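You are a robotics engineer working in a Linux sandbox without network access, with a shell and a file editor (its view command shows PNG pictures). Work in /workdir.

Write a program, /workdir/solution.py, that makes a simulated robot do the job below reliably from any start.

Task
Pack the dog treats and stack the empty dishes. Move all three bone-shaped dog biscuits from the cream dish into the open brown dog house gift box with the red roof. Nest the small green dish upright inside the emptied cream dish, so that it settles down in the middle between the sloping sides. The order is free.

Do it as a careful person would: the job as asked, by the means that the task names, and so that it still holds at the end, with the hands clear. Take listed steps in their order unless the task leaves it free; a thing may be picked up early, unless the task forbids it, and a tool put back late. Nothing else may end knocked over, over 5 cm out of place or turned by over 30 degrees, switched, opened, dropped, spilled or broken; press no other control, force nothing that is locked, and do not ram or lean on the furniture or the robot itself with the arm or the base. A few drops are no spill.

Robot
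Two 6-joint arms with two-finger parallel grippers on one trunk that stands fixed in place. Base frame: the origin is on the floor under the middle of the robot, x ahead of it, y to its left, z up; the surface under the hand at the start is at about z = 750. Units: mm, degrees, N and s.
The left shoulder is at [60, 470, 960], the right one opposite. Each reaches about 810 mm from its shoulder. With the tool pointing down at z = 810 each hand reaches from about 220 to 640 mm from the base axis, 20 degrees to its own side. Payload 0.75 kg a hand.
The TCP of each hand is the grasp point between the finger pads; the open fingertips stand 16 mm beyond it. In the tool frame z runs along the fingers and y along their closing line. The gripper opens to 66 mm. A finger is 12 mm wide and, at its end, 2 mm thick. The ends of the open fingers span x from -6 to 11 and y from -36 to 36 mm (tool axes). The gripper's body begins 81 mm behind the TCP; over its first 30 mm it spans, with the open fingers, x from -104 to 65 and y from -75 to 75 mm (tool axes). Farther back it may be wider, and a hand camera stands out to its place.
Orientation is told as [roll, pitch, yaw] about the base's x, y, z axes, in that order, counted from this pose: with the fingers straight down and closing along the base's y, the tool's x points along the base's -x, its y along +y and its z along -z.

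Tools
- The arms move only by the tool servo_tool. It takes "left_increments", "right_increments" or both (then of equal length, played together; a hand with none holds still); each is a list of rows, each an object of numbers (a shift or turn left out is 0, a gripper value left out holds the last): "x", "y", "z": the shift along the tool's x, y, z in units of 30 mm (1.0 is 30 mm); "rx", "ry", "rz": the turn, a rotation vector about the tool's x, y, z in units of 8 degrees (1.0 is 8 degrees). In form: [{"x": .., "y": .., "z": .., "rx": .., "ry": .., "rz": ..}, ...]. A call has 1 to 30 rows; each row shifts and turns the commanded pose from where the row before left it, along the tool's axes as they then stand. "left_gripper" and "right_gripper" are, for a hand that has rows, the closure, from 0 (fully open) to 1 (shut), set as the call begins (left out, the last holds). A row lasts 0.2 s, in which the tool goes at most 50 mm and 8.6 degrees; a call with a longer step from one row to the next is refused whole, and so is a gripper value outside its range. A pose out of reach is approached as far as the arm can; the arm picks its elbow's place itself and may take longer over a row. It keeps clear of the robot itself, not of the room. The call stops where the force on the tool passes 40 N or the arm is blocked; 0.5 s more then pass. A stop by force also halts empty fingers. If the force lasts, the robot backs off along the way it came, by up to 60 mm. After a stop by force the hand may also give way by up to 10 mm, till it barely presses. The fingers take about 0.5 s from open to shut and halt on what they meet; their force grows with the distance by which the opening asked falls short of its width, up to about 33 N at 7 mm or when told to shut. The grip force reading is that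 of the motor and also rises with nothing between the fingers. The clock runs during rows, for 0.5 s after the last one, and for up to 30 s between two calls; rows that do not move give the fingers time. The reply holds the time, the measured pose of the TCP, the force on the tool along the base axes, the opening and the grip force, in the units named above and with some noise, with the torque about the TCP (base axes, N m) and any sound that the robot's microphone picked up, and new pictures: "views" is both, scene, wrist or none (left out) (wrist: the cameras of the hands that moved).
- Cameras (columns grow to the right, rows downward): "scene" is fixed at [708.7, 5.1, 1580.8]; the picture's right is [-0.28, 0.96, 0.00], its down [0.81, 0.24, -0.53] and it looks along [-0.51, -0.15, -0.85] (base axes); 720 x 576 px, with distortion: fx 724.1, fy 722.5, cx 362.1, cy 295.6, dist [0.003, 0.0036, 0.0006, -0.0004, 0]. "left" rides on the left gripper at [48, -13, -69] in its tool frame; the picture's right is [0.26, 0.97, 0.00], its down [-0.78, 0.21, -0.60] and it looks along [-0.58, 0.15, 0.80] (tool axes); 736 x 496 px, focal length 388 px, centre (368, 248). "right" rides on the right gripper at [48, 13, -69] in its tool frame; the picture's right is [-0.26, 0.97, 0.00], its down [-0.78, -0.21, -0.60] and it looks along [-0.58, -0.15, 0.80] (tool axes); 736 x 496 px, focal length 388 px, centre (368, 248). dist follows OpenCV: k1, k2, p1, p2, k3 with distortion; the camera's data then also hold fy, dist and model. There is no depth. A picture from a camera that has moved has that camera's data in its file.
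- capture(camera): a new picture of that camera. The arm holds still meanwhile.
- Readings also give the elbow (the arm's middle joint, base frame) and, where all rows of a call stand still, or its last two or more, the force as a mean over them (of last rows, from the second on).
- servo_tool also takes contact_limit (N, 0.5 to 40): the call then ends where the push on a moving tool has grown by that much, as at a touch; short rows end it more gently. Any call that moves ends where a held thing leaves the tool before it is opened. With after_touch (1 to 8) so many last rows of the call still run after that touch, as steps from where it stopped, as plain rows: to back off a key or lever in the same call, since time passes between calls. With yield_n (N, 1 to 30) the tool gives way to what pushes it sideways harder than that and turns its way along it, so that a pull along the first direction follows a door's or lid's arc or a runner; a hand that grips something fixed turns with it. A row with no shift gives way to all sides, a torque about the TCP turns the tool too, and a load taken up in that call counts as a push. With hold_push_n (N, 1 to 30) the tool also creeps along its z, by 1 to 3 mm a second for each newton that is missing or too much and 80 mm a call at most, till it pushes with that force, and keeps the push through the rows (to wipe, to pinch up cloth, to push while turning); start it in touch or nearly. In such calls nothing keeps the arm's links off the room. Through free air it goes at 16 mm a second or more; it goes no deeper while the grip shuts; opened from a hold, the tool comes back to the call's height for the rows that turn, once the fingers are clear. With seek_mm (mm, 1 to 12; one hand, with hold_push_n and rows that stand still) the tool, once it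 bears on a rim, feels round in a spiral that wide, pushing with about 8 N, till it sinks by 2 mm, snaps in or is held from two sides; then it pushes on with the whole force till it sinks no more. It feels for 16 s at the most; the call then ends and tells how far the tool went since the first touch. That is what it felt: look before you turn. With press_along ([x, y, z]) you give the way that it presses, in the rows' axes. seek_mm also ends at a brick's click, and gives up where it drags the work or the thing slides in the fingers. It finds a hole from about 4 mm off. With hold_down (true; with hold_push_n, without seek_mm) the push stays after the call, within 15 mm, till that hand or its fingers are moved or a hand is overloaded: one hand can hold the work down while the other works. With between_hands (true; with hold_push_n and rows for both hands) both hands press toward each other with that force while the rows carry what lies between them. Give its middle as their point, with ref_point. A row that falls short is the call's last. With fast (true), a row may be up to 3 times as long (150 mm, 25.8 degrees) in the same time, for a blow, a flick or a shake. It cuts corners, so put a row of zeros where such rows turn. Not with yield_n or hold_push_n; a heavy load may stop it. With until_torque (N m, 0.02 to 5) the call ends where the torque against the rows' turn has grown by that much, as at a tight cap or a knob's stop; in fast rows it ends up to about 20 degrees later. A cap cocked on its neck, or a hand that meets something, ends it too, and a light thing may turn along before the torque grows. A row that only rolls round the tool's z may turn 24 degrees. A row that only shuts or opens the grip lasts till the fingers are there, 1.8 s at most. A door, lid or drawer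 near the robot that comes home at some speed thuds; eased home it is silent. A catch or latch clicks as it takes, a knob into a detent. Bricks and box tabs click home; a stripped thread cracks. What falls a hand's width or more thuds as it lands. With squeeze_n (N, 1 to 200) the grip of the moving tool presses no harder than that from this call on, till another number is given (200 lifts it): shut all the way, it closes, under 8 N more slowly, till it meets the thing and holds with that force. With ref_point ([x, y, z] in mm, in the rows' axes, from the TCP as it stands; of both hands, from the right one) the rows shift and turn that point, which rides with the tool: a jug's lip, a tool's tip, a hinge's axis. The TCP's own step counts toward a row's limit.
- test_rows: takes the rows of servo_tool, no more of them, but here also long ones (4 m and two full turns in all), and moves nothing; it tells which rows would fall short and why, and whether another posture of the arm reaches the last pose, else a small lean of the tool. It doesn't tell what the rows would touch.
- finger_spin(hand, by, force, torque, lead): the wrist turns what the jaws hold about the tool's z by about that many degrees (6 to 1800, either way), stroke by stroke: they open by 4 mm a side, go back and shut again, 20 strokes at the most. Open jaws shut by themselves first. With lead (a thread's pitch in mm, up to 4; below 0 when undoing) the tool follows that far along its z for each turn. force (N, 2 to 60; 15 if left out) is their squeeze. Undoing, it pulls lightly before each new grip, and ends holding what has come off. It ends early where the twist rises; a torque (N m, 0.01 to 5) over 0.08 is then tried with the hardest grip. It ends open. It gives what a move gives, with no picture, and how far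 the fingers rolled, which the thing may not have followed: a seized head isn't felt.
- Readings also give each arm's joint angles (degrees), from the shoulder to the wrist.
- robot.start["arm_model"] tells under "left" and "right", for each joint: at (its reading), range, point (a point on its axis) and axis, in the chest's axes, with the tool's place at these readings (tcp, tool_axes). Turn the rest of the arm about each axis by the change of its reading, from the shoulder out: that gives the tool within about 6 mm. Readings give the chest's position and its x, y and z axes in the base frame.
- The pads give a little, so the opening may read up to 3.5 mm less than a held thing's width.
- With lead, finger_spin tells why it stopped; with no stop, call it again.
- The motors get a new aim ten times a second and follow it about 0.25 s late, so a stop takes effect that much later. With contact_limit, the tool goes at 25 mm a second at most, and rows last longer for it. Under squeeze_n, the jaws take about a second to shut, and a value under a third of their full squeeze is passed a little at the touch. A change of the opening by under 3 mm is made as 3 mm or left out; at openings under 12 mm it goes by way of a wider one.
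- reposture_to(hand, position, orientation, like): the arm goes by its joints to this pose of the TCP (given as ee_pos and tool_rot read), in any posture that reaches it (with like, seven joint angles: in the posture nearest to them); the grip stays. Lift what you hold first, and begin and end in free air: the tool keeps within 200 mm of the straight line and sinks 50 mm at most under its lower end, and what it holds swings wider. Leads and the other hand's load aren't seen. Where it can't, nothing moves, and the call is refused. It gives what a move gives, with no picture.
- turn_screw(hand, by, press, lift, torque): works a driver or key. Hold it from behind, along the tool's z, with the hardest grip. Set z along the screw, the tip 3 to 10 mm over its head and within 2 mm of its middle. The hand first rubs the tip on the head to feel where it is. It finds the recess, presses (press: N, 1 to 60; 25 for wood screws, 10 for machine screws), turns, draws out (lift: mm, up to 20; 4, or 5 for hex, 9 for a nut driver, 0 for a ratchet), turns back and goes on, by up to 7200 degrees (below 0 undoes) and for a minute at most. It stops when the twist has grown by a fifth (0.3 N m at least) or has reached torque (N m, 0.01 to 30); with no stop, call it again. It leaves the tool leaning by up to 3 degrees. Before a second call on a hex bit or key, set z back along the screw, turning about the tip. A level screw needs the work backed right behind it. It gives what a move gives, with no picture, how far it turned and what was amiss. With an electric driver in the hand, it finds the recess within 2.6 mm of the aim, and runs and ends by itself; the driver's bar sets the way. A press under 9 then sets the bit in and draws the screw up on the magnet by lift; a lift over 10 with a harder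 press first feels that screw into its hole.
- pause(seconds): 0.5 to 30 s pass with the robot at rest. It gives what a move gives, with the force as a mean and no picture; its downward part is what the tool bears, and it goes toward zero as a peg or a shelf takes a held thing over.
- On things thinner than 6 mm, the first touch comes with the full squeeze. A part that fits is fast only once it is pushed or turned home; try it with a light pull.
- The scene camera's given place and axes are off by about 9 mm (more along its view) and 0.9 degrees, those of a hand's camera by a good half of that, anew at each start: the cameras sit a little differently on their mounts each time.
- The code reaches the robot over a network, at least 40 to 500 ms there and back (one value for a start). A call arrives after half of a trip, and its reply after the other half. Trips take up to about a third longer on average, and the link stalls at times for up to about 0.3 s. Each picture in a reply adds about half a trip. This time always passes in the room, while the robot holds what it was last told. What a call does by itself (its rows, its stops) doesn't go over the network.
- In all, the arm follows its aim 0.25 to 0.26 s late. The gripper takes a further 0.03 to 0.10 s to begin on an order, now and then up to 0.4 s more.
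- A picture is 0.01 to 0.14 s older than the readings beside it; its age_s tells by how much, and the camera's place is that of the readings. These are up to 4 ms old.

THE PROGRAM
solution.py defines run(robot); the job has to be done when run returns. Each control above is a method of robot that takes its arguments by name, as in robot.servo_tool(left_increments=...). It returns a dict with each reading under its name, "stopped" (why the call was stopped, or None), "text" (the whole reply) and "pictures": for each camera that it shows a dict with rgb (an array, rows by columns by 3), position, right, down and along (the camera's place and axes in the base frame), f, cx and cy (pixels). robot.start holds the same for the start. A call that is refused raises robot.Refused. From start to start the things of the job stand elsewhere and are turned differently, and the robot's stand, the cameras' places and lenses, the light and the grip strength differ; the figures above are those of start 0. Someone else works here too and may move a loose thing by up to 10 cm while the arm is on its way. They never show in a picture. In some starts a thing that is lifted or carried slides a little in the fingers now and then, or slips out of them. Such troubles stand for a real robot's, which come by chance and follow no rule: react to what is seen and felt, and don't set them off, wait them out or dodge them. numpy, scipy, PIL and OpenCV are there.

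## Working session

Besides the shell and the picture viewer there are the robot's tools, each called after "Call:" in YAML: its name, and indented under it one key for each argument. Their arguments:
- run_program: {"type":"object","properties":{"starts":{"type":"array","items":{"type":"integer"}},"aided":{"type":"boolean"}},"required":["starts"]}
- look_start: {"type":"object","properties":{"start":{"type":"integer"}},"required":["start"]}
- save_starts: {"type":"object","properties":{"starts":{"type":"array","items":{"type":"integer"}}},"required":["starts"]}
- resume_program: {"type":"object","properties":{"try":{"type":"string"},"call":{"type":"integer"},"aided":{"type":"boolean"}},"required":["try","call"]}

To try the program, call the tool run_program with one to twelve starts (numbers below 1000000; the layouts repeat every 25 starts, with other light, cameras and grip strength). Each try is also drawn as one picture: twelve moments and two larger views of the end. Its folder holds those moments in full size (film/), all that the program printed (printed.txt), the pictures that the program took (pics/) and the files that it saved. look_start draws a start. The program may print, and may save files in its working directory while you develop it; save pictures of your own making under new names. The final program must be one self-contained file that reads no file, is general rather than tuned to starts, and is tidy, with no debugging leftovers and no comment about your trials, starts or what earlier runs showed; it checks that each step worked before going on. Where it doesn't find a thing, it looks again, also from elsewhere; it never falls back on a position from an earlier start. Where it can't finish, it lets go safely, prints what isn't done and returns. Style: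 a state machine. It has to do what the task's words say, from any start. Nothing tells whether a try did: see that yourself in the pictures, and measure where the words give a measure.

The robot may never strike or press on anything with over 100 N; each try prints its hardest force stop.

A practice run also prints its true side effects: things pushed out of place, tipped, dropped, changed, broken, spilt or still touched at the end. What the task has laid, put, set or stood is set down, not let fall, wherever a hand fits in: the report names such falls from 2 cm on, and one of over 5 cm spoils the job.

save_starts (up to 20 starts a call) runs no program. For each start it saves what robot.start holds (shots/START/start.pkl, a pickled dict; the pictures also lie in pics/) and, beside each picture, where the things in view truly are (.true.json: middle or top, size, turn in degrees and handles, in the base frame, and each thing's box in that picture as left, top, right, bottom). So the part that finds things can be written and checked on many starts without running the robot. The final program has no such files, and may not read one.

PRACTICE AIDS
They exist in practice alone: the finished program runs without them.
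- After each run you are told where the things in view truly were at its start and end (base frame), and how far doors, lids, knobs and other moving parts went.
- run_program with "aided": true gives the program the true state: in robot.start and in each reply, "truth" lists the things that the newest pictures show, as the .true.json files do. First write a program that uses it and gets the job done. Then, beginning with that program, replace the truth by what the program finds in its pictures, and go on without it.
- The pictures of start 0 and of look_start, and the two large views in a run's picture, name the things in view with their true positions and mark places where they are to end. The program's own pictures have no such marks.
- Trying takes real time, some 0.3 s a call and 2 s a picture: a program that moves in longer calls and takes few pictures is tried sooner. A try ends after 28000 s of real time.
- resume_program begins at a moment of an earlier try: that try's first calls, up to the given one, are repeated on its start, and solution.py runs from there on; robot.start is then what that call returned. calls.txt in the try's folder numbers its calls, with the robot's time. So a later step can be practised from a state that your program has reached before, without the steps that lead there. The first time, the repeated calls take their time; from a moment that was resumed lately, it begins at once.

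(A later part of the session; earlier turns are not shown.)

```bash
cd /workdir && ls && ls runs | tail -20 && wc -l src/*.py && cat runs/010_start0/log.txt | cut -c1-200 | sed -n 1,400p
```

```text
build.sh
dev
pics
runs
shots
solution.py
src
start0
tab.py
003_start0
004_start0
005_start0
006_start11
006_start7
006_start8
007_start0
008_start0
009_start3
010_start0
010_start3
  142 src/10_base.py
  203 src/20_vision.py
  245 src/25_things.py
  182 src/30_arm.py
  200 src/40_plan.py
  112 src/45_table.py
  163 src/48_hand.py
  302 src/50_job.py
 1549 total
## survey
   truth {'dog biscu': [(278.0, 4.0, 761.0, -87.0, 0), (300.0, 0.0, 761.0, -94.0, 0), (322.0, -4.0, 761.0, -88.0, 0)], 'dog house': [(491.0, -55.0, 794.0, 12.0, 0)], 'bead dish': [(321.0, -293.0, 765.
[1] t=2 r to [ 340. -450. 1060.] err [-2.5  0.6  3.8] rot 1.3 q [  4. -16. 106.   1.  89.   4.] F [13.  1.  6.] op 66.0 0.0
[2] t=7 l to [ 340.  450. 1060.] err [-3.   0.7  4. ] rot 1.6 q [ -3. -16. 106.  -1.  89.  -3.] F [12. -2.  6.] op 66.0 0.1
      watch BOX [494.  -42.1 750. ] 11 was None
      watch CREAM [302.5  15.6 750. ] -6 was None
      watch GREEN [ 317.2 -280.1  750. ] -3 was None
      scene BISCUIT [321.9  12.5 761. ]  yaw 92.0 tilt 0.0 sup 0.95 shown 1.00
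      scene BISCUIT [277.6  20.6 761. ]  yaw 93.1 tilt 0.0 sup 0.93 shown 1.00
      scene BISCUIT [299.6  16.6 761. ]  yaw 84.8 tilt 0.0 sup 0.88 shown 1.00
## reach_biscuit
[4] t=14 r to [457.6 -20.2 944.5] err [ 0.8 -0.9 -0.2] rot 0.5 q [ 49.  39.  56.  -2.  66. 124.] F [-16. -18.  -4.] op 66.0 0.1
      found BOX [495.  -51.7 750.4]  yaw 13.7 tilt 1.6 sup 0.99 shown 1.00
      level: skew [ 0.3  1.6 -0. ] rise -0.3 -> [490.8 -55.3 750. ]
[5] t=19 r to [259.7  21.9 908. ] err [-0.  -1.6 -4.8] rot 0.9 q [68. 38. 63. -1. 78. 65.] F [10. 24. -0.] op 66.0 0.0
      found CREAM [291.8   4.6 752. ]  yaw -2.1 tilt 1.7 sup 0.99 shown 1.00
      found BISCUIT [272.7   6.7 760. ]  yaw 94.5 tilt 0.1 sup 1.00 shown 1.00
      found BISCUIT [316.6  -0.1 759.9]  yaw 93.7 tilt 0.0 sup 0.97 shown 1.00
      found BISCUIT [294.7   3.3 760. ]  yaw 87.2 tilt 0.0 sup 0.97 shown 1.00
   plan cost 2 at [298.7   3.1 772.7] lean 0 opening 49 standoffs [45]
[6] t=22 r to [298.7   3.1 817.7] err [0.8 1.4 1.5] rot 0.3 q [63. 43. 70. -0. 65. 66.] F [2. 4. 6.] op 49.0 0.0
      found BISCUIT [319.3  -1.6 759.2]  yaw 93.4 tilt 0.0 sup 1.00 shown 1.00
      found BISCUIT [297.    2.  759.7]  yaw 87.4 tilt 0.0 sup 1.00 shown 1.00
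      found BISCUIT [274.6   5.5 760.3]  yaw 94.3 tilt 0.0 sup 0.98 shown 0.94
## take_biscuit
[7] t=24 r to [301.    1.8 783.4] err [0.5 0.7 0.7] rot 0.5 q [63. 46. 71. -1. 60. 66.] F [2. 4. 5.] op 49.0 0.0
[8] t=26 r to [301.    1.8 772.4] err [-0.4 -1.5  0.1] rot 0.6 q [63. 48. 72. -1. 60. 66.] F [-5. -9.  8.] op 48.8 0.1
   truth {'dog biscu': [(279.0, 9.0, 761.0, -87.0, 0), (301.0, -2.0, 761.0, -94.0, 0), (323.0, 1.0, 761.0, -88.0, 0)], 'treat dis': [(301.0, 6.0, 766.0, -90.0, 0)]}
   truth {'dog biscu': [(279.0, 9.0, 761.0, -87.0, 0), (301.0, -1.0, 804.0, -94.0, 0), (323.0, 1.0, 761.0, -88.0, 0)], 'treat dis': [(301.0, 5.0, 766.0, -90.0, 0)]}
[10] t=31 r to [301.    1.8 817.4] err [ 0.8 -0.7 -2.6] rot 0.6 q [63. 44. 70. -0. 65. 66.] F [-0. -1. -8.] op 35.5 9.9
      again x1 BISCUIT [299.4   0.7 801.6] d [ 1.7 -0.5 -0.5] yaw 87.6 tilt 0.9 sup 0.96 shown 0.75
      load True [ 2.3 -0.4 13.2] z [ -0.4  -0.7 -57.3] 
## reach_box
   plan cost 33 at [496.6 -75.3 824.8] lean 12 opening 44 standoffs [70.4 22. ]
   truth {'dog biscu': [(279.0, 9.0, 761.0, -87.0, 0), (496.0, -83.0, 884.0, -168.0, 14), (323.0, 1.0, 761.0, -88.0, 0)]}
[11] t=38 r to [496.5 -90.5 893.5] err [-0.6  4.4  1.9] rot 0.5 q [ 38.  44.  55.  10.  72. 112.] F [3. 0. 6.] op 35.5 9.7
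      again x1 BISCUIT [494.9 -81.  883.2] d [0.  0.1 0.2] yaw 13.8 tilt 13.6 sup 0.98 shown 0.75
      load True [ 2.4 -0.4 13. ] z [ -0.4  -1.  -57.3] 
      again x1 BOX [489.7 -54.6 750.3] d [-1.   0.7  0.3] yaw 13.2 tilt 0.9 sup 0.97 shown 0.61
   truth {'dog biscu': [(279.0, 9.0, 761.0, -87.0, 0), (496.0, -87.0, 881.0, -168.0, 14), (323.0, 1.0, 761.0, -88.0, 0)]}
[12] t=39 r to [495.9 -91.9 893.2] err [ 0.3  1.8 -0.9] rot 0.4 q [ 37.  43.  57.  11.  70. 111.] F [22. 18. -1.] op 35.5 9.9
      again x1 BISCUIT [495.2 -84.9 880.1] d [-0.  -0.  -0.1] yaw 13.1 tilt 14.4 sup 0.98 shown 0.76
      load True [ 2.3 -0.4 13.1] z [ -0.6  -0.6 -57.3] 
      again x1 BOX [489.6 -54.2 750.4] d [-0.1  0.4  0.1] yaw 13.2 tilt 1.0 sup 0.99 shown 0.60
   truth {'dog biscu': [(279.0, 9.0, 761.0, -87.0, 0), (496.0, -77.0, 835.0, -168.0, 14), (323.0, 1.0, 761.0, -88.0, 0)]}
[13] t=41 r to [495.8 -80.6 846.2] err [-0.   0.5  0.2] rot 0.3 q [ 38.  47.  59.  12.  65. 111.] F [-4. -3.  3.] op 35.5 9.6
      again x1 BISCUIT [494.8 -74.8 834.4] d [-0.   0.1  0.2] yaw 12.9 tilt 15.7 sup 0.98 shown 0.76
      load True [ 2.5 -0.4 13. ] z [ -1.8  -0.9 -57.3] 
      again x1 BOX [490.8 -56.3 751.3] d [ 1.2 -2.1  0.9] yaw 13.1 tilt 0.3 sup 1.00 shown 0.46
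## release_biscuit
   truth {'dog biscu': [(279.0, 9.0, 761.0, -87.0, 0), (497.0, -75.0, 826.0, -169.0, 13), (323.0, 1.0, 761.0, -88.0, 0)]}
[14] t=42 r to [496.6 -78.3 836.9] err [ 0.6 -0.5  0.6] rot 0.5 q [ 39.  49.  57.  10.  65. 113.] F [-13. -12.   2.] op 35.5 9.9
   truth {'dog biscu': [(279.0, 9.0, 761.0, -87.0, 0), (497.0, -73.0, 815.0, -168.0, 13), (323.0, 1.0, 761.0, -88.0, 0)]}
[15] t=44 r to [496.6 -76.  826.2] err [ 0.5 -0.6 -0.4] rot 0.2 q [ 39.  50.  57.  10.  64. 112.] F [-1. -2.  5.] op 35.5 9.5
   truth {'dog biscu': [(279.0, 9.0, 761.0, -87.0, 0), (497.0, -72.0, 755.0, -162.0, 0), (323.0, 1.0, 761.0, -88.0, 0)]}
[17] t=49 r to [496.5 -90.9 894.9] err [-1.5  1.9 -0.6] rot 0.4 q [ 38.  43.  56.  10.  72. 112.] F [ 1.  1. -8.] op 44.5 0.1
      again x1 BOX [489.2 -54.2 750.5] d [-1.6  2.1 -0.7] yaw 13.2 tilt 1.0 sup 1.00 shown 0.71
## reach_biscuit
[18] t=53 r to [255.6  40.8 906.3] err [ 1.1  0.2 -0.3] rot 0.5 q [69. 37. 64. -1. 72. 66.] F [ 8. 20. -3.] op 44.5 0.1
      found CREAM [293.8  10.1 752.6]  yaw -0.0 tilt 1.6 sup 0.97 shown 0.87
      found BISCUIT [275.   11.2 760.1]  yaw 94.5 tilt 0.0 sup 1.00 shown 1.00
      found BISCUIT [318.9   4.3 760.1]  yaw 93.7 tilt 0.0 sup 1.00 shown 1.00
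   plan cost 2 at [278.9  11.5 772.8] lean 0 opening 49 standoffs [45]
[19] t=57 r to [278.9  11.5 817.8] err [ 1.6 -0.4 -0.4] rot 0.3 q [66. 43. 70. -1. 65. 61.] F [1. 4. 4.] op 49.5 0.0
      found BISCUIT [275.8  10.8 759.4]  yaw 94.2 tilt 0.0 sup 1.00 shown 1.00
      found BISCUIT [320.6   3.6 758.4]  yaw 93.2 tilt 0.0 sup 1.00 shown 1.00
## take_biscuit
[20] t=59 r to [279.8  11.1 783.1] err [ 0.7 -0.6 -0.2] rot 0.4 q [66. 47. 71. -1. 61. 61.] F [-1. -2.  5.] op 49.5 0.0
[21] t=60 r to [279.8  11.1 772.1] err [0.9 0.  0.4] rot 0.3 q [66. 48. 72. -1. 59. 61.] F [-1. -1.  7.] op 49.5 0.1
   truth {'dog biscu': [(280.0, 7.0, 762.0, -87.0, 0), (497.0, -72.0, 755.0, -162.0, 0), (324.0, 5.0, 762.0, -88.0, 0)], 'treat dis': [(302.0, 11.0, 766.0, -90.0, 0)]}
   truth {'dog biscu': [(279.0, 8.0, 806.0, -87.0, 0), (497.0, -72.0, 755.0, -162.0, 0), (323.0, 5.0, 761.0, -88.0, 0)]}
[23] t=65 r to [279.8  11.1 817.1] err [ 0.8  0.  -0.2] rot 0.1 q [65. 43. 71. -0. 65. 61.] F [ 3.  6. -7.] op 35.5 10.2
      again x1 BISCUIT [277.5  10.5 803.6] d [ 0.9 -0.4 -0.7] yaw 94.6 tilt 0.2 sup 0.86 shown 0.74
      load True [ 3.1 -0.4 13.4] z [ -0.1   0.1 -57.3] 
## reach_box
   plan cost 33 at [495.6 -75.9 824.4] lean 13 opening 44 standoffs [70.5 22. ]
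   truth {'dog biscu': [(497.0, -84.0, 883.0, -168.0, 14), (497.0, -72.0, 755.0, -162.0, 0), (323.0, 5.0, 761.0, -88.0, 0)]}
[24] t=71 r to [496.5 -91.7 893.2] err [0.7 2.3 1.7] rot 0.4 q [ 37.  44.  55.  11.  72. 111.] F [3. 1. 6.] op 35.5 10.0
      again x1 BISCUIT [495.6 -82.4 882.1] d [-0.3  1.1 -0.4] yaw 14.0 tilt 14.9 sup 0.89 shown 0.75
      load True [ 4.1 -0.4 14. ] z [ -1.3  -1.  -57.3] 
      again x1 BOX [489.3 -54.1 750.3] d [ 0.1  0.1 -0.2] yaw 13.2 tilt 1.0 sup 0.98 shown 0.58
   truth {'dog biscu': [(495.0, -76.0, 834.0, -167.0, 14), (497.0, -72.0, 755.0, -162.0, 0), (323.0, 5.0, 761.0, -88.0, 0)]}
[25] t=74 r to [495.7 -80.7 845.6] err [ 0.2 -0.2  0.5] rot 0.1 q [ 38.  48.  58.  11.  66. 110.] F [5. 3. 6.] op 35.5 9.4
      again x1 BISCUIT [494.3 -73.9 833.4] d [0.  0.  0.1] yaw 14.1 tilt 14.2 sup 0.95 shown 0.75
      load True [ 4.2 -0.4 13.9] z [ -1.   -0.9 -57.3] 
      again x1 BOX [490.6 -56.  751.3] d [ 1.2 -1.9  1. ] yaw 13.2 tilt 0.2 sup 1.00 shown 0.46
## release_biscuit
   truth {'dog biscu': [(498.0, -72.0, 828.0, -167.0, 13), (497.0, -72.0, 755.0, -162.0, 0), (323.0, 5.0, 761.0, -88.0, 0)]}
[26] t=75 r to [496.6 -78.5 836.3] err [2.  1.7 3.8] rot 0.6 q [ 39.  49.  56.  10.  66. 111.] F [-18. -16.   2.] op 35.5 9.5
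   truth {'dog biscu': [(496.0, -72.0, 813.0, -168.0, 13), (497.0, -72.0, 755.0, -162.0, 0), (323.0, 5.0, 761.0, -88.0, 0)]}
[27] t=77 r to [496.6 -76.3 825.6] err [ 0.2 -1.  -1. ] rot 0.4 q [ 39.  50.  57.  10.  65. 112.] F [1. 0. 5.] op 35.5 10.4
   truth {'dog biscu': [(496.0, -70.0, 764.0, -163.0, 0), (497.0, -71.0, 755.0, -162.0, 0), (323.0, 5.0, 761.0, -88.0, 0)]}
[29] t=81 r to [497.1 -90.8 894.6] err [-1.1  0.2 -1.7] rot 0.5 q [ 38.  44.  54.  10.  73. 112.] F [ 0.  0. -8.] op 44.5 0.0
      again x1 BOX [489.2 -54.2 750.3] d [-1.3  1.8 -0.9] yaw 13.3 tilt 1.0 sup 0.99 shown 0.70
## reach_biscuit
[30] t=86 r to [257.8  46.3 906.3] err [ 0.5 -0.3 -3.6] rot 0.3 q [69. 39. 62. -1. 73. 66.] F [10. 26.  1.] op 44.5 0.0
      found CREAM [294.2  15.9 752.6]  yaw 1.4 tilt 1.5 sup 0.98 shown 0.88
      found BISCUIT [319.3   9.2 760.1]  yaw 93.4 tilt 0.0 sup 1.00 shown 1.00
   plan cost 6 at [322.    9.6 773.6] lean 5 opening 48 standoffs [45]
[31] t=90 r to [317.8   9.4 818.4] err [-0.5 -0.1 -0.7] rot 0.1 q [64. 44. 69. -5. 63. 62.] F [0. 4. 5.] op 48.5 0.1
      found BISCUIT [320.5   7.3 759.5]  yaw 93.1 tilt 0.0 sup 1.00 shown 1.00
## take_biscuit
[32] t=91 r to [322.1   7.7 783.9] err [ 0.8 -0.4 -0.3] rot 0.2 q [63. 48. 69. -6. 59. 63.] F [1. 3. 6.] op 48.5 0.0
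[33] t=93 r to [323.2   7.7 773. ] err [ 0.  -0.8  0.6] rot 0.4 q [63. 49. 69. -6. 58. 63.] F [-4. -7.  8.] op 48.5 0.0
   truth {'dog biscu': [(496.0, -70.0, 764.0, -163.0, 0), (497.0, -71.0, 755.0, -162.0, 0), (324.0, 5.0, 762.0, -88.0, 0)], 'treat dis': [(302.0, 14.0, 766.0, -90.0, 0)]}
   truth {'dog biscu': [(496.0, -70.0, 764.0, -163.0, 0), (497.0, -71.0, 755.0, -162.0, 0), (319.0, 5.0, 805.0, -88.0, 0)]}
[35] t=98 r to [319.    7.5 817.8] err [ 0.2 -0.4 -1. ] rot 0.2 q [63. 44. 69. -6. 63. 63.] F [ 5. 10. -6.] op 35.5 9.4
      again x1 BISCUIT [317.8   6.5 802.6] d [ 1.4 -0.2 -0.7] yaw 93.4 tilt 0.4 sup 1.00 shown 0.77
      load True [ 2.7 -0.5 14. ] z [ -5.1  -0.5 -57.1] 
## reach_box
   plan cost 33 at [495.3 -75.7 824.5] lean 14 opening 44 standoffs [72.3 22. ]
   truth {'dog biscu': [(496.0, -70.0, 764.0, -163.0, 0), (497.0, -71.0, 755.0, -162.0, 0), (496.0, -87.0, 883.0, -167.0, 20)]}
[36] t=104 r to [496.1 -93.2 894.6] err [-0.1  1.8  0.4] rot 0.4 q [ 37.  42.  58.  12.  70. 110.] F [-1. -1.  4.] op 35.5 9.7
      again x1 BISCUIT [494.8 -85.5 882.5] d [-0.   0.1  0.4] yaw 14.1 tilt 20.1 sup 0.95 shown 0.78
      load True [ 2.9 -0.5 13.6] z [ -5.7  -1.2 -57. ] 
      again x1 BOX [489.7 -54.  750.2] d [ 0.4  0.2 -0.1] yaw 13.1 tilt 1.1 sup 0.99 shown 0.59
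   truth {'dog biscu': [(496.0, -70.0, 764.0, -163.0, 0), (497.0, -71.0, 755.0, -162.0, 0), (496.0, -76.0, 835.0, -168.0, 20)]}
[37] t=106 r to [495.9 -81.  845.6] err [0.6 0.6 0.8] rot 0.2 q [ 38.  47.  58.  13.  65. 110.] F [3. 1. 5.] op 35.5 10.0
      again x1 BISCUIT [495.2 -74.4 834. ] d [0.  0.  0.1] yaw 13.5 tilt 20.3 sup 0.95 shown 0.79
      load True [ 2.9 -0.4 13.5] z [ -5.9  -1.  -57. ] 
      again x1 BOX [490.9 -55.8 751.2] d [ 1.2 -1.8  0.9] yaw 13.1 tilt 0.1 sup 1.00 shown 0.46
## release_biscuit
   truth {'dog biscu': [(496.0, -70.0, 764.0, -163.0, 0), (497.0, -71.0, 755.0, -162.0, 0), (495.0, -74.0, 824.0, -168.0, 19)]}
[38] t=108 r to [496.6 -78.6 836.4] err [-0.7  0.5 -0.5] rot 0.4 q [ 38.  49.  57.  12.  65. 110.] F [-17. -14.   3.] op 35.5 9.8
   truth {'dog biscu': [(496.0, -70.0, 764.0, -163.0, 0), (497.0, -71.0, 755.0, -162.0, 0), (496.0, -71.0, 815.0, -168.0, 20)]}
[39] t=109 r to [496.5 -76.1 825.7] err [0.1 0.8 1.1] rot 0.3 q [ 39.  50.  57.  12.  64. 110.] F [-11. -10.   2.] op 35.5 9.4
   truth {'dog biscu': [(496.0, -70.0, 764.0, -164.0, 0), (497.0, -71.0, 755.0, -162.0, 0), (497.0, -68.0, 773.0, -166.0, 0)]}
[41] t=114 r to [497.  -92.4 896.1] err [-1.3  0.9 -0.8] rot 0.2 q [ 37.  43.  56.  11.  72. 111.] F [-0.  1. -8.] op 44.5 0.1
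      again x1 BOX [489.2 -53.9 750.6] d [-1.6  1.9 -0.6] yaw 13.2 tilt 1.2 sup 0.99 shown 0.70
## survey
[42] t=119 r to [ 340. -450. 1060.] err [-4.8  2.6  3. ] rot 1.8 q [  4. -18. 108.   0.  87.   4.] F [13.  1.  4.] op 44.5 0.0
## check_dishes
[44] t=126 r to [265.9  20.3 913.5] err [ 0.5 -1.9 -1.5] rot 0.9 q [64. 26. 84. 10. 52. 57.] F [ -7. -15.  -0.] op 44.5 0.0
      found CREAM [295.9  17.4 754.1]  yaw -1.0 tilt 1.3 sup 0.99 shown 0.86
      NONE; best GREEN [281.4  18.6 750. ]  yaw 0.0 tilt 0.0 sup 0.00 shown 0.91
## reach_dish
[45] t=131 r to [ 321.4 -345.1  952.7] err [-1.8  2.7  4.4] rot 1.4 q [ 14.  -6. 119.  18.  74. -34.] F [13.  4. -2.] op 44.5 0.0
      found GREEN [ 317.6 -288.1  749.4]  yaw -1.0 tilt 1.4 sup 0.98 shown 1.00
   plan cost 37 at [ 349.6 -318.2  777.1] lean 19 opening 24 standoffs [45]
[46] t=134 r to [ 359.4 -329.1  819.7] err [3.  2.3 3.8] rot 1.1 q [ 15.  16. 120.  22.  52. -42.] F [ 3. -0.  6.] op 23.5 0.0
      again x1 GREEN [ 320.2 -292.9  750.1] d [ 2.3 -4.   0.1] yaw -0.2 tilt 1.1 sup 0.89 shown 0.43
[47] t=136 r to [ 362.5 -334.2  818.6] err [-3.1  1.   0.4] rot 0.2 q [ 14.  17. 120.  22.  53. -43.] F [-11.  -2.   2.] op 23.5 0.0
      again x1 GREEN [ 319.8 -291.8  748.8] d [-0.4  1.1 -1.3] yaw -0.5 tilt 2.6 sup 0.95 shown 0.46
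## take_dish
[48] t=138 r to [ 354.9 -325.2  784.2] err [1.1 0.6 0.7] rot 0.3 q [ 15.  23. 121.  26.  48. -46.] F [ 3. -0.  7.] op 23.5 0.1
[49] t=139 r to [ 352.2 -322.2  773.9] err [0.  0.5 0.3] rot 0.2 q [ 15.  24. 121.  27.  46. -47.] F [ 2. -0.  6.] op 23.5 0.0
   truth {'bead dish': [(321.0, -293.0, 764.0, -139.0, 0)]}
   truth {'bead dish': [(321.0, -292.0, 789.0, -139.0, 6)]}
[51] t=143 r to [ 351.7 -321.3  800.3] err [0.  0.9 3.2] rot 0.6 q [ 16.  20. 121.  25.  50. -45.] F [ -2.   0. -12.] op 3.0 32.9
      again x2 GREEN [ 321.6 -291.4  773. ] d [ 2.2 -1.5 -5.5] yaw -0.8 tilt 2.8 sup 0.98 shown 0.31
      load True [ 3.3 27.4 43.8] z [  0.5  23.7 -52.2] depth 15.0
## carry_dish
   truth {'bead dish': [(308.0, -106.0, 787.0, -163.0, 4)]}
[52] t=148 r to [ 322.9 -141.2  802.9] err [ 1.8 -1.7 -1.4] rot 0.8 q [ 41.  24. 114.  37.  36.  -6.] F [-7. -8.  5.] op 3.0 32.6
      again x1 GREEN [ 308.8 -104.3  772.3] d [ 0.1 -0.7  0.5] yaw -26.3 tilt 2.4 sup 0.93 shown 0.32
      load True [ 3.4 27.  43. ] z [  0.3  24.5 -51.8] depth 16.1
## centre_dish
   truth {'bead dish': [(301.0, 12.0, 802.0, -179.0, 2)]}
[53] t=152 r to [303.  -25.5 818.4] err [ 3.2 -2.5 -3.2] rot 0.9 q [ 55.  30. 100.  29.  31.  30.] F [ -8. -13.   3.] op 3.0 33.4
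< truncated lines 190-238 >
...0, -141.0, 1)]}
[74] t=212 r to [ 334.1 -137.3  774.7] err [1.9 1.7 1.4] rot 0.4 q [ 38.  33. 106.  40.  45. -26.] F [2. 0. 6.] op 4.0 33.1
   truth {'bead dish': [(310.0, -102.0, 765.0, -141.0, 0)]}
[76] t=216 r to [ 347.6 -152.8  816. ] err [-0.9  0.1 -1. ] rot 0.4 q [ 35.  28. 106.  37.  51. -24.] F [ -1.   2. -10.] op 12.0 0.1
## survey
[77] t=221 r to [ 340. -450. 1060.] err [-4.2  1.8  1.2] rot 0.8 q [  4. -17. 108.   0.  87.   4.] F [13.  2.  6.] op 12.0 0.1
## check_dishes
[80] t=232 r to [ 369.8  -93.9 1007.3] err [ 1.1 -0.4 -2.8] rot 0.8 q [  51.   26.   65.   -1.   89. -154.] F [ -9. -12.  -4.] op 12.0 0.1
      found CREAM [296.   12.5 756.3]  yaw 1.9 tilt 1.4 sup 1.00 shown 1.00
## reach_dish
[81] t=235 r to [ 360.  -136.3 1031.5] err [-0.3  2.3 -1.2] rot 0.2 q [  43.    7.   89.   13.   68. -135.] F [13. 12.  4.] op 12.0 0.1
      found GREEN [ 309.5 -102.   755. ]  yaw -6.4 tilt 2.0 sup 0.98 shown 1.00
   plan cost 37 at [ 334.5 -134.3  777.1] lean 19 opening 24 standoffs [45]
[83] t=245 r to [ 342.7 -146.5  819.7] err [0.8 1.4 2.3] rot 0.3 q [ 40.  26. 105.  25.  48. -11.] F [3. 1. 6.] op 24.0 0.1
      again x1 GREEN [308.6 -99.8 750.4] d [1.5 1.1 0.4] yaw -0.4 tilt 2.6 sup 0.98 shown 0.44
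## take_dish
[84] t=247 r to [ 338.8 -137.7  785.8] err [0.4 0.6 1.6] rot 0.4 q [ 40.  31. 105.  31.  44. -16.] F [ 2. -0.  6.] op 24.0 0.0
[85] t=248 r to [ 336.5 -134.3  775.5] err [-0.1 -1.4 -0.5] rot 0.1 q [ 41.  32. 105.  32.  43. -17.] F [-6. -6.  6.] op 24.0 0.0
   truth {'bead dish': [(311.0, -102.0, 764.0, -142.0, 0)]}
   truth {'bead dish': [(311.0, -102.0, 783.0, -143.0, 6)]}
[87] t=252 r to [ 336.2 -134.   800.2] err [-0.4 -0.5 -1.6] rot 0.3 q [ 41.  29. 105.  30.  46. -14.] F [  2.   3. -11.] op 3.8 32.7
      again x4 GREEN [ 311.  -100.3  766.6] d [ 3.1 -0.4 -7. ] yaw -1.2 tilt 3.0 sup 0.78 shown 0.32
      load True [ 1.6 27.4 45.4] z [ -0.4  23.8 -52.1] depth 13.7
## carry_dish
## centre_dish
   truth {'bead dish': [(295.0, 8.0, 803.0, -174.0, 3)]}
[88] t=256 r to [297.3 -29.5 820.9] err [ 1.  -3.  -3.4] rot 0.9 q [ 56.  29. 102.  27.  31.  33.] F [ -6. -12.   4.] op 3.8 33.0
      again x4 GREEN [295.4  10.9 787.4] d [0.4 0.1 0.4] yaw -33.0 tilt 2.6 sup 0.82 shown 0.34
      load True [ 1.3 27.7 45. ] z [ -0.2  25.4 -51.3] depth 15.3
      AGAIN FAILED x1 CREAM [300.   13.9 751. ] d [ 5.8 -0.3  1. ] yaw -0.0 tilt 0.0 sup 1.00 shown 0.16
!! Setback: the cream dish is no longer where it was
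## recover
## put_down
   truth {'bead dish': [(310.0, -103.0, 806.0, -143.0, 1)]}
[89] t=260 r to [ 334.4 -136.4  819. ] err [ 0.9  0.  -0.5] rot 0.2 q [ 39.  27. 106.  36.  49. -19.] F [-13.  -8.   3.] op 3.8 32.8
   truth {'bead dish': [(311.0, -102.0, 776.0, -143.0, 2)]}
[90] t=262 r to [ 334.3 -136.5  786.5] err [1.6 1.1 1.8] rot 0.3 q [ 39.  31. 106.  38.  45. -23.] F [-1. -2.  6.] op 3.8 33.0
   truth {'bead dish': [(310.0, -102.0, 765.0, -143.0, 1)]}
[91] t=263 r to [ 334.3 -136.5  776.5] err [1.1 0.9 0.7] rot 0.2 q [ 39.  32. 106.  39.  44. -24.] F [ 1. -0.  6.] op 3.8 33.2
   truth {'bead dish': [(310.0, -102.0, 765.0, -143.0, 0)]}
[93] t=267 r to [ 346.2 -152.4  817.6] err [-0.2 -0.6 -1.7] rot 0.3 q [ 36.  27. 106.  36.  49. -22.] F [  0.   2. -10.] op 11.8 0.0
## survey
[94] t=272 r to [ 340. -450. 1060.] err [-3.5  3.1  0.3] rot 1.0 q [  4. -17. 108.   0.  87.   4.] F [14.  2.  4.] op 11.8 0.1
## check_dishes
[97] t=283 r to [ 369.6  -93.9 1007.3] err [-0.8 -0.  -1.5] rot 0.7 q [  51.   25.   65.   -0.   89. -154.] F [-12. -15.  -7.] op 11.8 0.1
      found CREAM [294.9  12.  754.1]  yaw 4.6 tilt 2.3 sup 0.93 shown 1.00
      NONE; best GREEN [310.    9.3 750. ]  yaw 0.0 tilt 0.0 sup 0.00 shown 1.00
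## reach_dish
[98] t=286 r to [ 359.7 -135.4 1031.5] err [-0.2  2.1 -1.5] rot 0.3 q [  43.    7.   90.   13.   68. -134.] F [12. 13.  5.] op 11.8 0.0
      found GREEN [ 309.2 -102.2  754.6]  yaw -1.3 tilt 1.4 sup 0.96 shown 1.00
   plan cost 37 at [ 334.6 -134.7  777.1] lean 19 opening 24 standoffs [45]
[100] t=296 r to [ 342.8 -146.9  819.7] err [1.9 1.9 3.7] rot 0.5 q [ 40.  26. 104.  25.  49. -11.] F [0. 0. 6.] op 23.8 0.1
      again x1 GREEN [309.  -99.8 750. ] d [1.8 1.5 0. ] yaw -0.4 tilt 2.5 sup 0.98 shown 0.44
[101] t=297 r to [ 346.2 -147.9  817.1] err [1.2 0.7 1.3] rot 0.4 q [ 39.  27. 104.  29.  49. -15.] F [2. 2. 6.] op 23.8 0.1
      again x1 GREEN [309.2 -98.6 749.2] d [ 0.2  1.2 -0.9] yaw -0.1 tilt 3.1 sup 0.98 shown 0.44
## take_dish
[102] t=299 r to [ 339.8 -136.5  784.1] err [-0.3  0.4  1.1] rot 0.3 q [ 40.  31. 104.  32.  45. -17.] F [-0. -1.  6.] op 23.8 0.0
[103] t=300 r to [ 337.5 -133.1  773.9] err [-1.  -1.8 -0.7] rot 0.5 q [ 41.  33. 104.  32.  44. -17.] F [ -8. -10.   6.] op 23.8 0.1
   truth {'bead dish': [(313.0, -101.0, 764.0, -145.0, 0)]}
   truth {'bead dish': [(312.0, -102.0, 781.0, -145.0, 8)]}
[105] t=304 r to [ 336.7 -131.7  800.1] err [-0.3 -0.9 -3.2] rot 0.3 q [ 41.  30. 104.  31.  47. -15.] F [  1.   2. -10.] op 3.5 33.0
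      again x4 GREEN [ 312.4 -100.5  766. ] d [ 4.4 -2.4 -6.2] yaw 0.7 tilt 5.6 sup 0.78 shown 0.34
      load True [ 1.6 25.4 43.7] z [  0.6  26.6 -50.7] depth 16.3
## carry_dish
## centre_dish
   truth {'bead dish': [(296.0, 8.0, 802.0, -177.0, 3)]}
[106] t=308 r to [298.2 -28.9 817.8] err [ 1.7 -2.7 -2.7] rot 0.9 q [ 55.  29. 103.  35.  29.  24.] F [ -7. -11.   4.] op 3.5 33.1
      again x4 GREEN [296.1  12.  787.8] d [-0.   1.2  0.1] yaw -31.0 tilt 3.4 sup 0.79 shown 0.34
      load True [ 1.6 26.6 44.1] z [  1.2  28.8 -49.5] depth 18.0
      AGAIN FAILED x1 CREAM [300.6  13.6 751.6] d [ 6.1 -0.2  1.6] yaw 0.2 tilt 0.1 sup 1.00 shown 0.16
!! Setback: the cream dish is no longer where it was
## recover
## put_down
   truth {'bead dish': [(310.0, -112.0, 806.0, -145.0, 1)]}
[107] t=312 r to [ 336.4 -144.7  815.7] err [-0.8  0.2  1.1] rot 0.3 q [ 36.  28. 106.  39.  52. -24.] F [-13.  -8.   3.] op 3.5 32.9
   truth {'bead dish': [(313.0, -110.0, 775.0, -145.0, 0)]}
[108] t=314 r to [ 336.3 -144.8  783.2] err [2.3 1.7 1.5] rot 0.6 q [ 36.  33. 106.  42.  48. -29.] F [1. 0. 5.] op 3.5 33.5
   truth {'bead dish': [(312.0, -111.0, 765.0, -145.0, 1)]}
[109] t=316 r to [ 336.3 -144.8  773.2] err [1.8 0.9 1.2] rot 0.4 q [ 36.  34. 106.  43.  47. -30.] F [-5. -4.  7.] op 3.5 33.4
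   truth {'bead dish': [(312.0, -111.0, 765.0, -145.0, 0)]}
[111] t=320 r to [ 351.2 -162.3  813.3] err [-0.5  0.6 -0.5] rot 0.4 q [ 33.  29. 106.  39.  53. -27.] F [ -2.   0. -10.] op 11.5 0.1
## survey
[112] t=324 r to [ 340. -450. 1060.] err [-3.7  1.9  0.9] rot 1.0 q [  4. -17. 108.   1.  87.   4.] F [12.  3.  2.] op 11.5 0.0
## check_dishes
[115] t=334 r to [ 297.3 -188.3  956.9] err [-0.4  2.1 -0.3] rot 0.5 q [  49.   -2.  113.    3.   57. -137.] F [ 1. -1.  6.] op 11.5 0.1
      found CREAM [295.2  11.9 754.1]  yaw -1.5 tilt 2.6 sup 0.91 shown 1.00
      NONE; best GREEN [302.8  -2.  750. ]  yaw 0.0 tilt 0.0 sup 0.00 shown 1.00
## reach_dish
[116] t=337 r to [ 361.  -144.1 1031.5] err [-2.5 -0.7 -2.8] rot 0.4 q [  42.    6.   91.   13.   68. -136.] F [-10.  -8.  -4.] op 11.5 0.0
      found GREEN [ 311.3 -111.2  755.3]  yaw -4.7 tilt 2.2 sup 0.97 shown 1.00
   plan cost 36 at [ 300.3 -152.2  777.1] lean 19 opening 24 standoffs [45]
[117] t=341 r to [ 298.7 -166.8  819.7] err [1.5 0.5 0.6] rot 0.5 q [  46.   15.  125.   26.   26. -151.] F [-8. -8.  6.] op 23.5 0.1
      again x7 GREEN [ 312.7 -109.8  750.5] d [ 3.9 -0.   0.5] yaw -0.8 tilt 0.3 sup 0.84 shown 0.70
## take_dish
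[118] t=343 r to [ 303.2 -155.5  788.3] err [ 0.7 -0.4  0.9] rot 0.5 q [  47.   21.  123.   29.   21. -152.] F [-6. -7.  7.] op 23.5 0.2
[119] t=344 r to [ 303.6 -152.   777.8] err [ 0.6 -1.   0.2] rot 0.4 q [  47.   23.  123.   31.   20. -154.] F [-6. -7.  7.] op 23.5 0.0
   truth {'bead dish': [(312.0, -111.0, 765.0, -144.0, 0)]}
   truth {'bead dish': [(313.0, -113.0, 783.0, -144.0, 5)]}
[121] t=348 r to [ 305.7 -151.   801.6] err [ 0.4 -1.4 -1.8] rot 0.8 q [  47.   20.  122.   25.   24. -147.] F [  1.   1. -10.] op 3.8 32.9
      again x2 GREEN [ 313.5 -114.2  769.8] d [-1.8 -3.6 -2.1] yaw -0.6 tilt 6.4 sup 0.85 shown 0.59
      load True [  2.6 -27.7  40.4] z [  0.7 -23.6 -52.2] depth 18.1
## carry_dish
   truth {'bead dish': [(310.0, -104.0, 781.0, -142.0, 5)]}
[122] t=349 r to [ 306.  -142.8  799.8] err [-1.5 -1.2 -1.3] rot 0.5 q [  48.   21.  120.   26.   25. -150.] F [ -9. -10.   3.] op 3.8 33.6
      again x1 GREEN [ 310.  -106.8  769.7] d [-0.2 -1.4  1.1] yaw 2.7 tilt 7.2 sup 0.86 shown 0.59
      load True [  2.4 -26.7  39. ] z [  0.9 -24.5 -51.8] depth 19.6
## centre_dish
   truth {'bead dish': [(294.0, 16.0, 800.0, -119.0, 1)]}
[123] t=354 r to [305.2 -23.2 814.8] err [ 0.3 -0.8 -1.8] rot 0.4 q [  54.   33.   95.   32.   39. -168.] F [ -8. -11.   3.] op 3.8 33.3
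      again x4 GREEN [294.9  16.9 788.2] d [-0.6  1.4 -0.9] yaw 24.3 tilt 0.9 sup 0.65 shown 0.59
      load True [  2.3 -27.7  40.4] z [  1.4 -24.4 -51.8] depth 18.7
      AGAIN FAILED x2 CREAM [303.6  14.3 751.6] d [ 8.3 -2.2  1.6] yaw -0.4 tilt 0.0 sup 1.00 shown 0.16
!! Setback: the cream dish is no longer where it was
## recover
## put_down
   truth {'bead dish': [(312.0, -103.0, 806.0, -144.0, 3)]}
[124] t=359 r to [ 302.2 -147.   815.7] err [2.9 1.6 1.8] rot 0.9 q [  47.   16.  126.   43.   19. -165.] F [10. 10. -7.] op 3.8 33.2
   truth {'bead dish': [(312.0, -105.0, 774.0, -145.0, 2)]}
[125] t=361 r to [ 302.1 -147.   783.2] err [ 2.8 -0.4  2.9] rot 1.3 q [  47.   21.  126.   54.   16. -176.] F [-0. -2.  5.] op 3.8 33.3
   truth {'bead dish': [(312.0, -107.0, 767.0, -147.0, 1)]}
[126] t=362 r to [ 302.1 -147.   773.2] err [ 1.9 -2.5  6.5] rot 2.9 q [  47.   22.  126.   54.   15. -175.] F [-3. -5.  5.] op 3.8 33.3
!! Setback: the right arm stopped: out of reach
## recover
   truth {'bead dish': [(312.0, -106.0, 801.0, -144.0, 3)]}
[127] t=364 r to [ 305.1 -145.4  817.6] err [ 0.4 -2.6 -3.9] rot 0.5 q [  47.   17.  126.   43.   18. -166.] F [  5.   6. -10.] op 3.8 33.3
## put_down
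   truth {'bead dish': [(305.0, -108.0, 767.0, -146.0, 1)]}
[128] t=365 r to [ 302.  -147.   783.2] err [-5.1 -3.6 -4.2] rot 2.6 q [  47.   22.  127.   56.   16. -176.] F [-4. -5.  6.] op 3.5 33.5
   truth {'bead dish': [(305.0, -108.0, 765.0, -146.0, 1)]}
[129] t=366 r to [ 302.  -147.   773.2] err [-4.8 -3.5  4. ] rot 2.8 q [  47.   22.  127.   56.   15. -176.] F [-6. -9.  9.] op 3.5 32.7
!! Setback: the right arm stopped: out of reach
## recover
   truth {'bead dish': [(313.0, -110.0, 796.0, -145.0, 2)]}
[130] t=368 r to [ 305.5 -148.   813.7] err [ 0.  -4.2 -4.9] rot 1.4 q [  46.   17.  126.   42.   18. -165.] F [ -1.   1. -10.] op 3.5 32.7
## put_down
   truth {'bead dish': [(308.0, -104.0, 769.0, -146.0, 2)]}
[131] t=369 r to [ 301.3 -146.8  783.2] err [-0.7  0.1 -2.1] rot 1.3 q [  47.   22.  126.   56.   15. -176.] F [-1. -2.  6.] op 3.5 32.5
   truth {'bead dish': [(309.0, -104.0, 765.0, -148.0, 2)]}
[132] t=370 r to [ 301.3 -146.8  773.2] err [-0.6  0.3  3.9] rot 3.4 q [  47.   23.  126.   56.   15. -174.] F [-4. -6. 11.] op 3.5 32.7
!! Setback: the right arm stopped: out of reach
## recover
   truth {'bead dish': [(309.0, -115.0, 790.0, -144.0, 3)]}
[133] t=372 r to [ 305.5 -152.2  808.8] err [-3.9 -5.2 -5.7] rot 1.0 q [  46.   17.  127.   43.   18. -165.] F [  6.   8. -10.] op 3.2 33.3
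## put_down
   truth {'bead dish': [(304.0, -107.0, 799.0, -143.0, 4)]}
[134] t=374 r to [ 302.2 -147.   815.7] err [-5.1 -2.4 -5.8] rot 1.3 q [  47.   17.  127.   47.   19. -169.] F [-10.  -6.   3.] op 3.2 32.8
   truth {'bead dish': [(308.0, -105.0, 779.0, -144.0, 4)]}
[135] t=376 r to [ 301.7 -146.9  783.2] err [-1.3 -1.1  7.2] rot 1.2 q [  47.   20.  127.   54.   16. -175.] F [-6. -9.  7.] op 3.2 32.8
!! Setback: the right arm stopped: out of reach
## recover
   truth {'bead dish': [(303.0, -105.0, 800.0, -143.0, 4)]}
[136] t=377 r to [ 297.1 -149.4  810. ] err [-0.4  1.3  1.9] rot 0.3 q [  47.   17.  127.   47.   19. -169.] F [  5.   9. -10.] op 3.2 33.2
## put_down
   truth {'bead dish': [(314.0, -102.0, 776.0, -145.0, 4)]}
[137] t=378 r to [ 301.9 -147.   783.2] err [3.7 2.2 3.6] rot 2.4 q [  47.   21.  126.   55.   16. -175.] F [-6. -8.  6.] op 3.2 33.2
   truth {'bead dish': [(315.0, -102.0, 773.0, -145.0, 4)]}
[138] t=380 r to [ 301.9 -147.   773.2] err [ 4.6  2.  10.7] rot 2.9 q [  47.   22.  126.   56.   15. -176.] F [-2. -3.  6.] op 3.2 33.3
!! Setback: the right arm stopped: out of reach
## recover
   truth {'bead dish': [(302.0, -106.0, 800.0, -143.0, 4)]}
[139] t=381 r to [ 296.7 -148.1  811.9] err [-1.1 -0.8 -0.1] rot 0.5 q [  47.   16.  127.   46.   20. -167.] F [  8.   8. -10.] op 3.2 33.0
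## put_down
   truth {'bead dish': [(309.0, -104.0, 771.0, -145.0, 4)]}
[140] t=383 r to [ 301.6 -146.9  783.2] err [-1.2 -0.2 -0.5] rot 2.5 q [  47.   22.  127.   57.   15. -176.] F [-7. -6.  5.] op 3.2 33.3
   truth {'bead dish': [(309.0, -105.0, 768.0, -146.0, 3)]}
[141] t=384 r to [ 301.6 -146.9  773.2] err [-1.2 -0.8  6.6] rot 3.2 q [  47.   22.  127.   56.   15. -175.] F [-5. -8.  6.] op 3.2 32.8
!! Setback: the right arm stopped: out of reach
## recover
   truth {'bead dish': [(304.0, -106.0, 801.0, -144.0, 4)]}
[142] t=385 r to [ 295.6 -148.9  811.8] err [1. 0. 0.] rot 1.1 q [  47.   16.  127.   47.   20. -167.] F [  6.   9. -10.] op 3.2 33.3
## put_down
   truth {'bead dish': [(311.0, -104.0, 773.0, -146.0, 4)]}
[143] t=387 r to [ 300.9 -146.8  783.2] err [ 1.1 -0.1  0.6] rot 1.8 q [  47.   22.  127.   57.   15. -177.] F [-6. -7.  7.] op 3.2 33.4
   truth {'bead dish': [(313.0, -104.0, 768.0, -148.0, 3)]}
[144] t=388 r to [ 300.9 -146.8  773.2] err [1.5 0.1 5.5] rot 5.0 q [  47.   22.  127.   59.   14. -175.] F [-7. -9.  6.] op 3.2 33.6
!! Setback: the right arm stopped: out of reach
## recover
   truth {'bead dish': [(305.0, -106.0, 802.0, -145.0, 4)]}
[145] t=390 r to [ 296.6 -148.9  811.8] err [0.9 0.3 1.8] rot 0.7 q [  46.   16.  127.   47.   20. -167.] F [ 8.  9. -9.] op 3.2 33.3
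## put_down
   truth {'bead dish': [(309.0, -106.0, 772.0, -146.0, 4)]}
[146] t=392 r to [ 300.5 -146.7  783.2] err [-0.1 -1.9  0.3] rot 1.7 q [  47.   21.  127.   57.   14. -176.] F [-4. -6.  7.] op 3.2 33.1
   truth {'bead dish': [(309.0, -106.0, 770.0, -147.0, 3)]}
[147] t=393 r to [ 300.5 -146.7  773.2] err [-0.5 -2.1  7.9] rot 2.8 q [  47.   22.  127.   58.   14. -176.] F [-4. -4.  5.] op 3.2 33.1
!! Setback: the right arm stopped: out of reach
## recover
   truth {'bead dish': [(305.0, -106.0, 802.0, -145.0, 4)]}
[148] t=394 r to [ 297.5 -148.6  813.6] err [-0.4  0.2 -0.4] rot 0.3 q [  47.   16.  127.   47.   19. -166.] F [  3.   5. -10.] op 3.2 32.9
## put_down
   truth {'bead dish': [(310.0, -104.0, 771.0, -146.0, 4)]}
[149] t=396 r to [ 300.3 -146.6  783.2] err [ 0.  -0.5 -0.7] rot 1.9 q [  48.   22.  127.   58.   14. -176.] F [-6. -6.  5.] op 3.2 33.1
   truth {'bead dish': [(311.0, -105.0, 766.0, -149.0, 4)]}
[150] t=397 r to [ 300.3 -146.6  773.2] err [ 0.  -0.6  4.2] rot 4.5 q [  48.   22.  127.   60.   13. -175.] F [-6. -9. 10.] op 3.2 33.0
```

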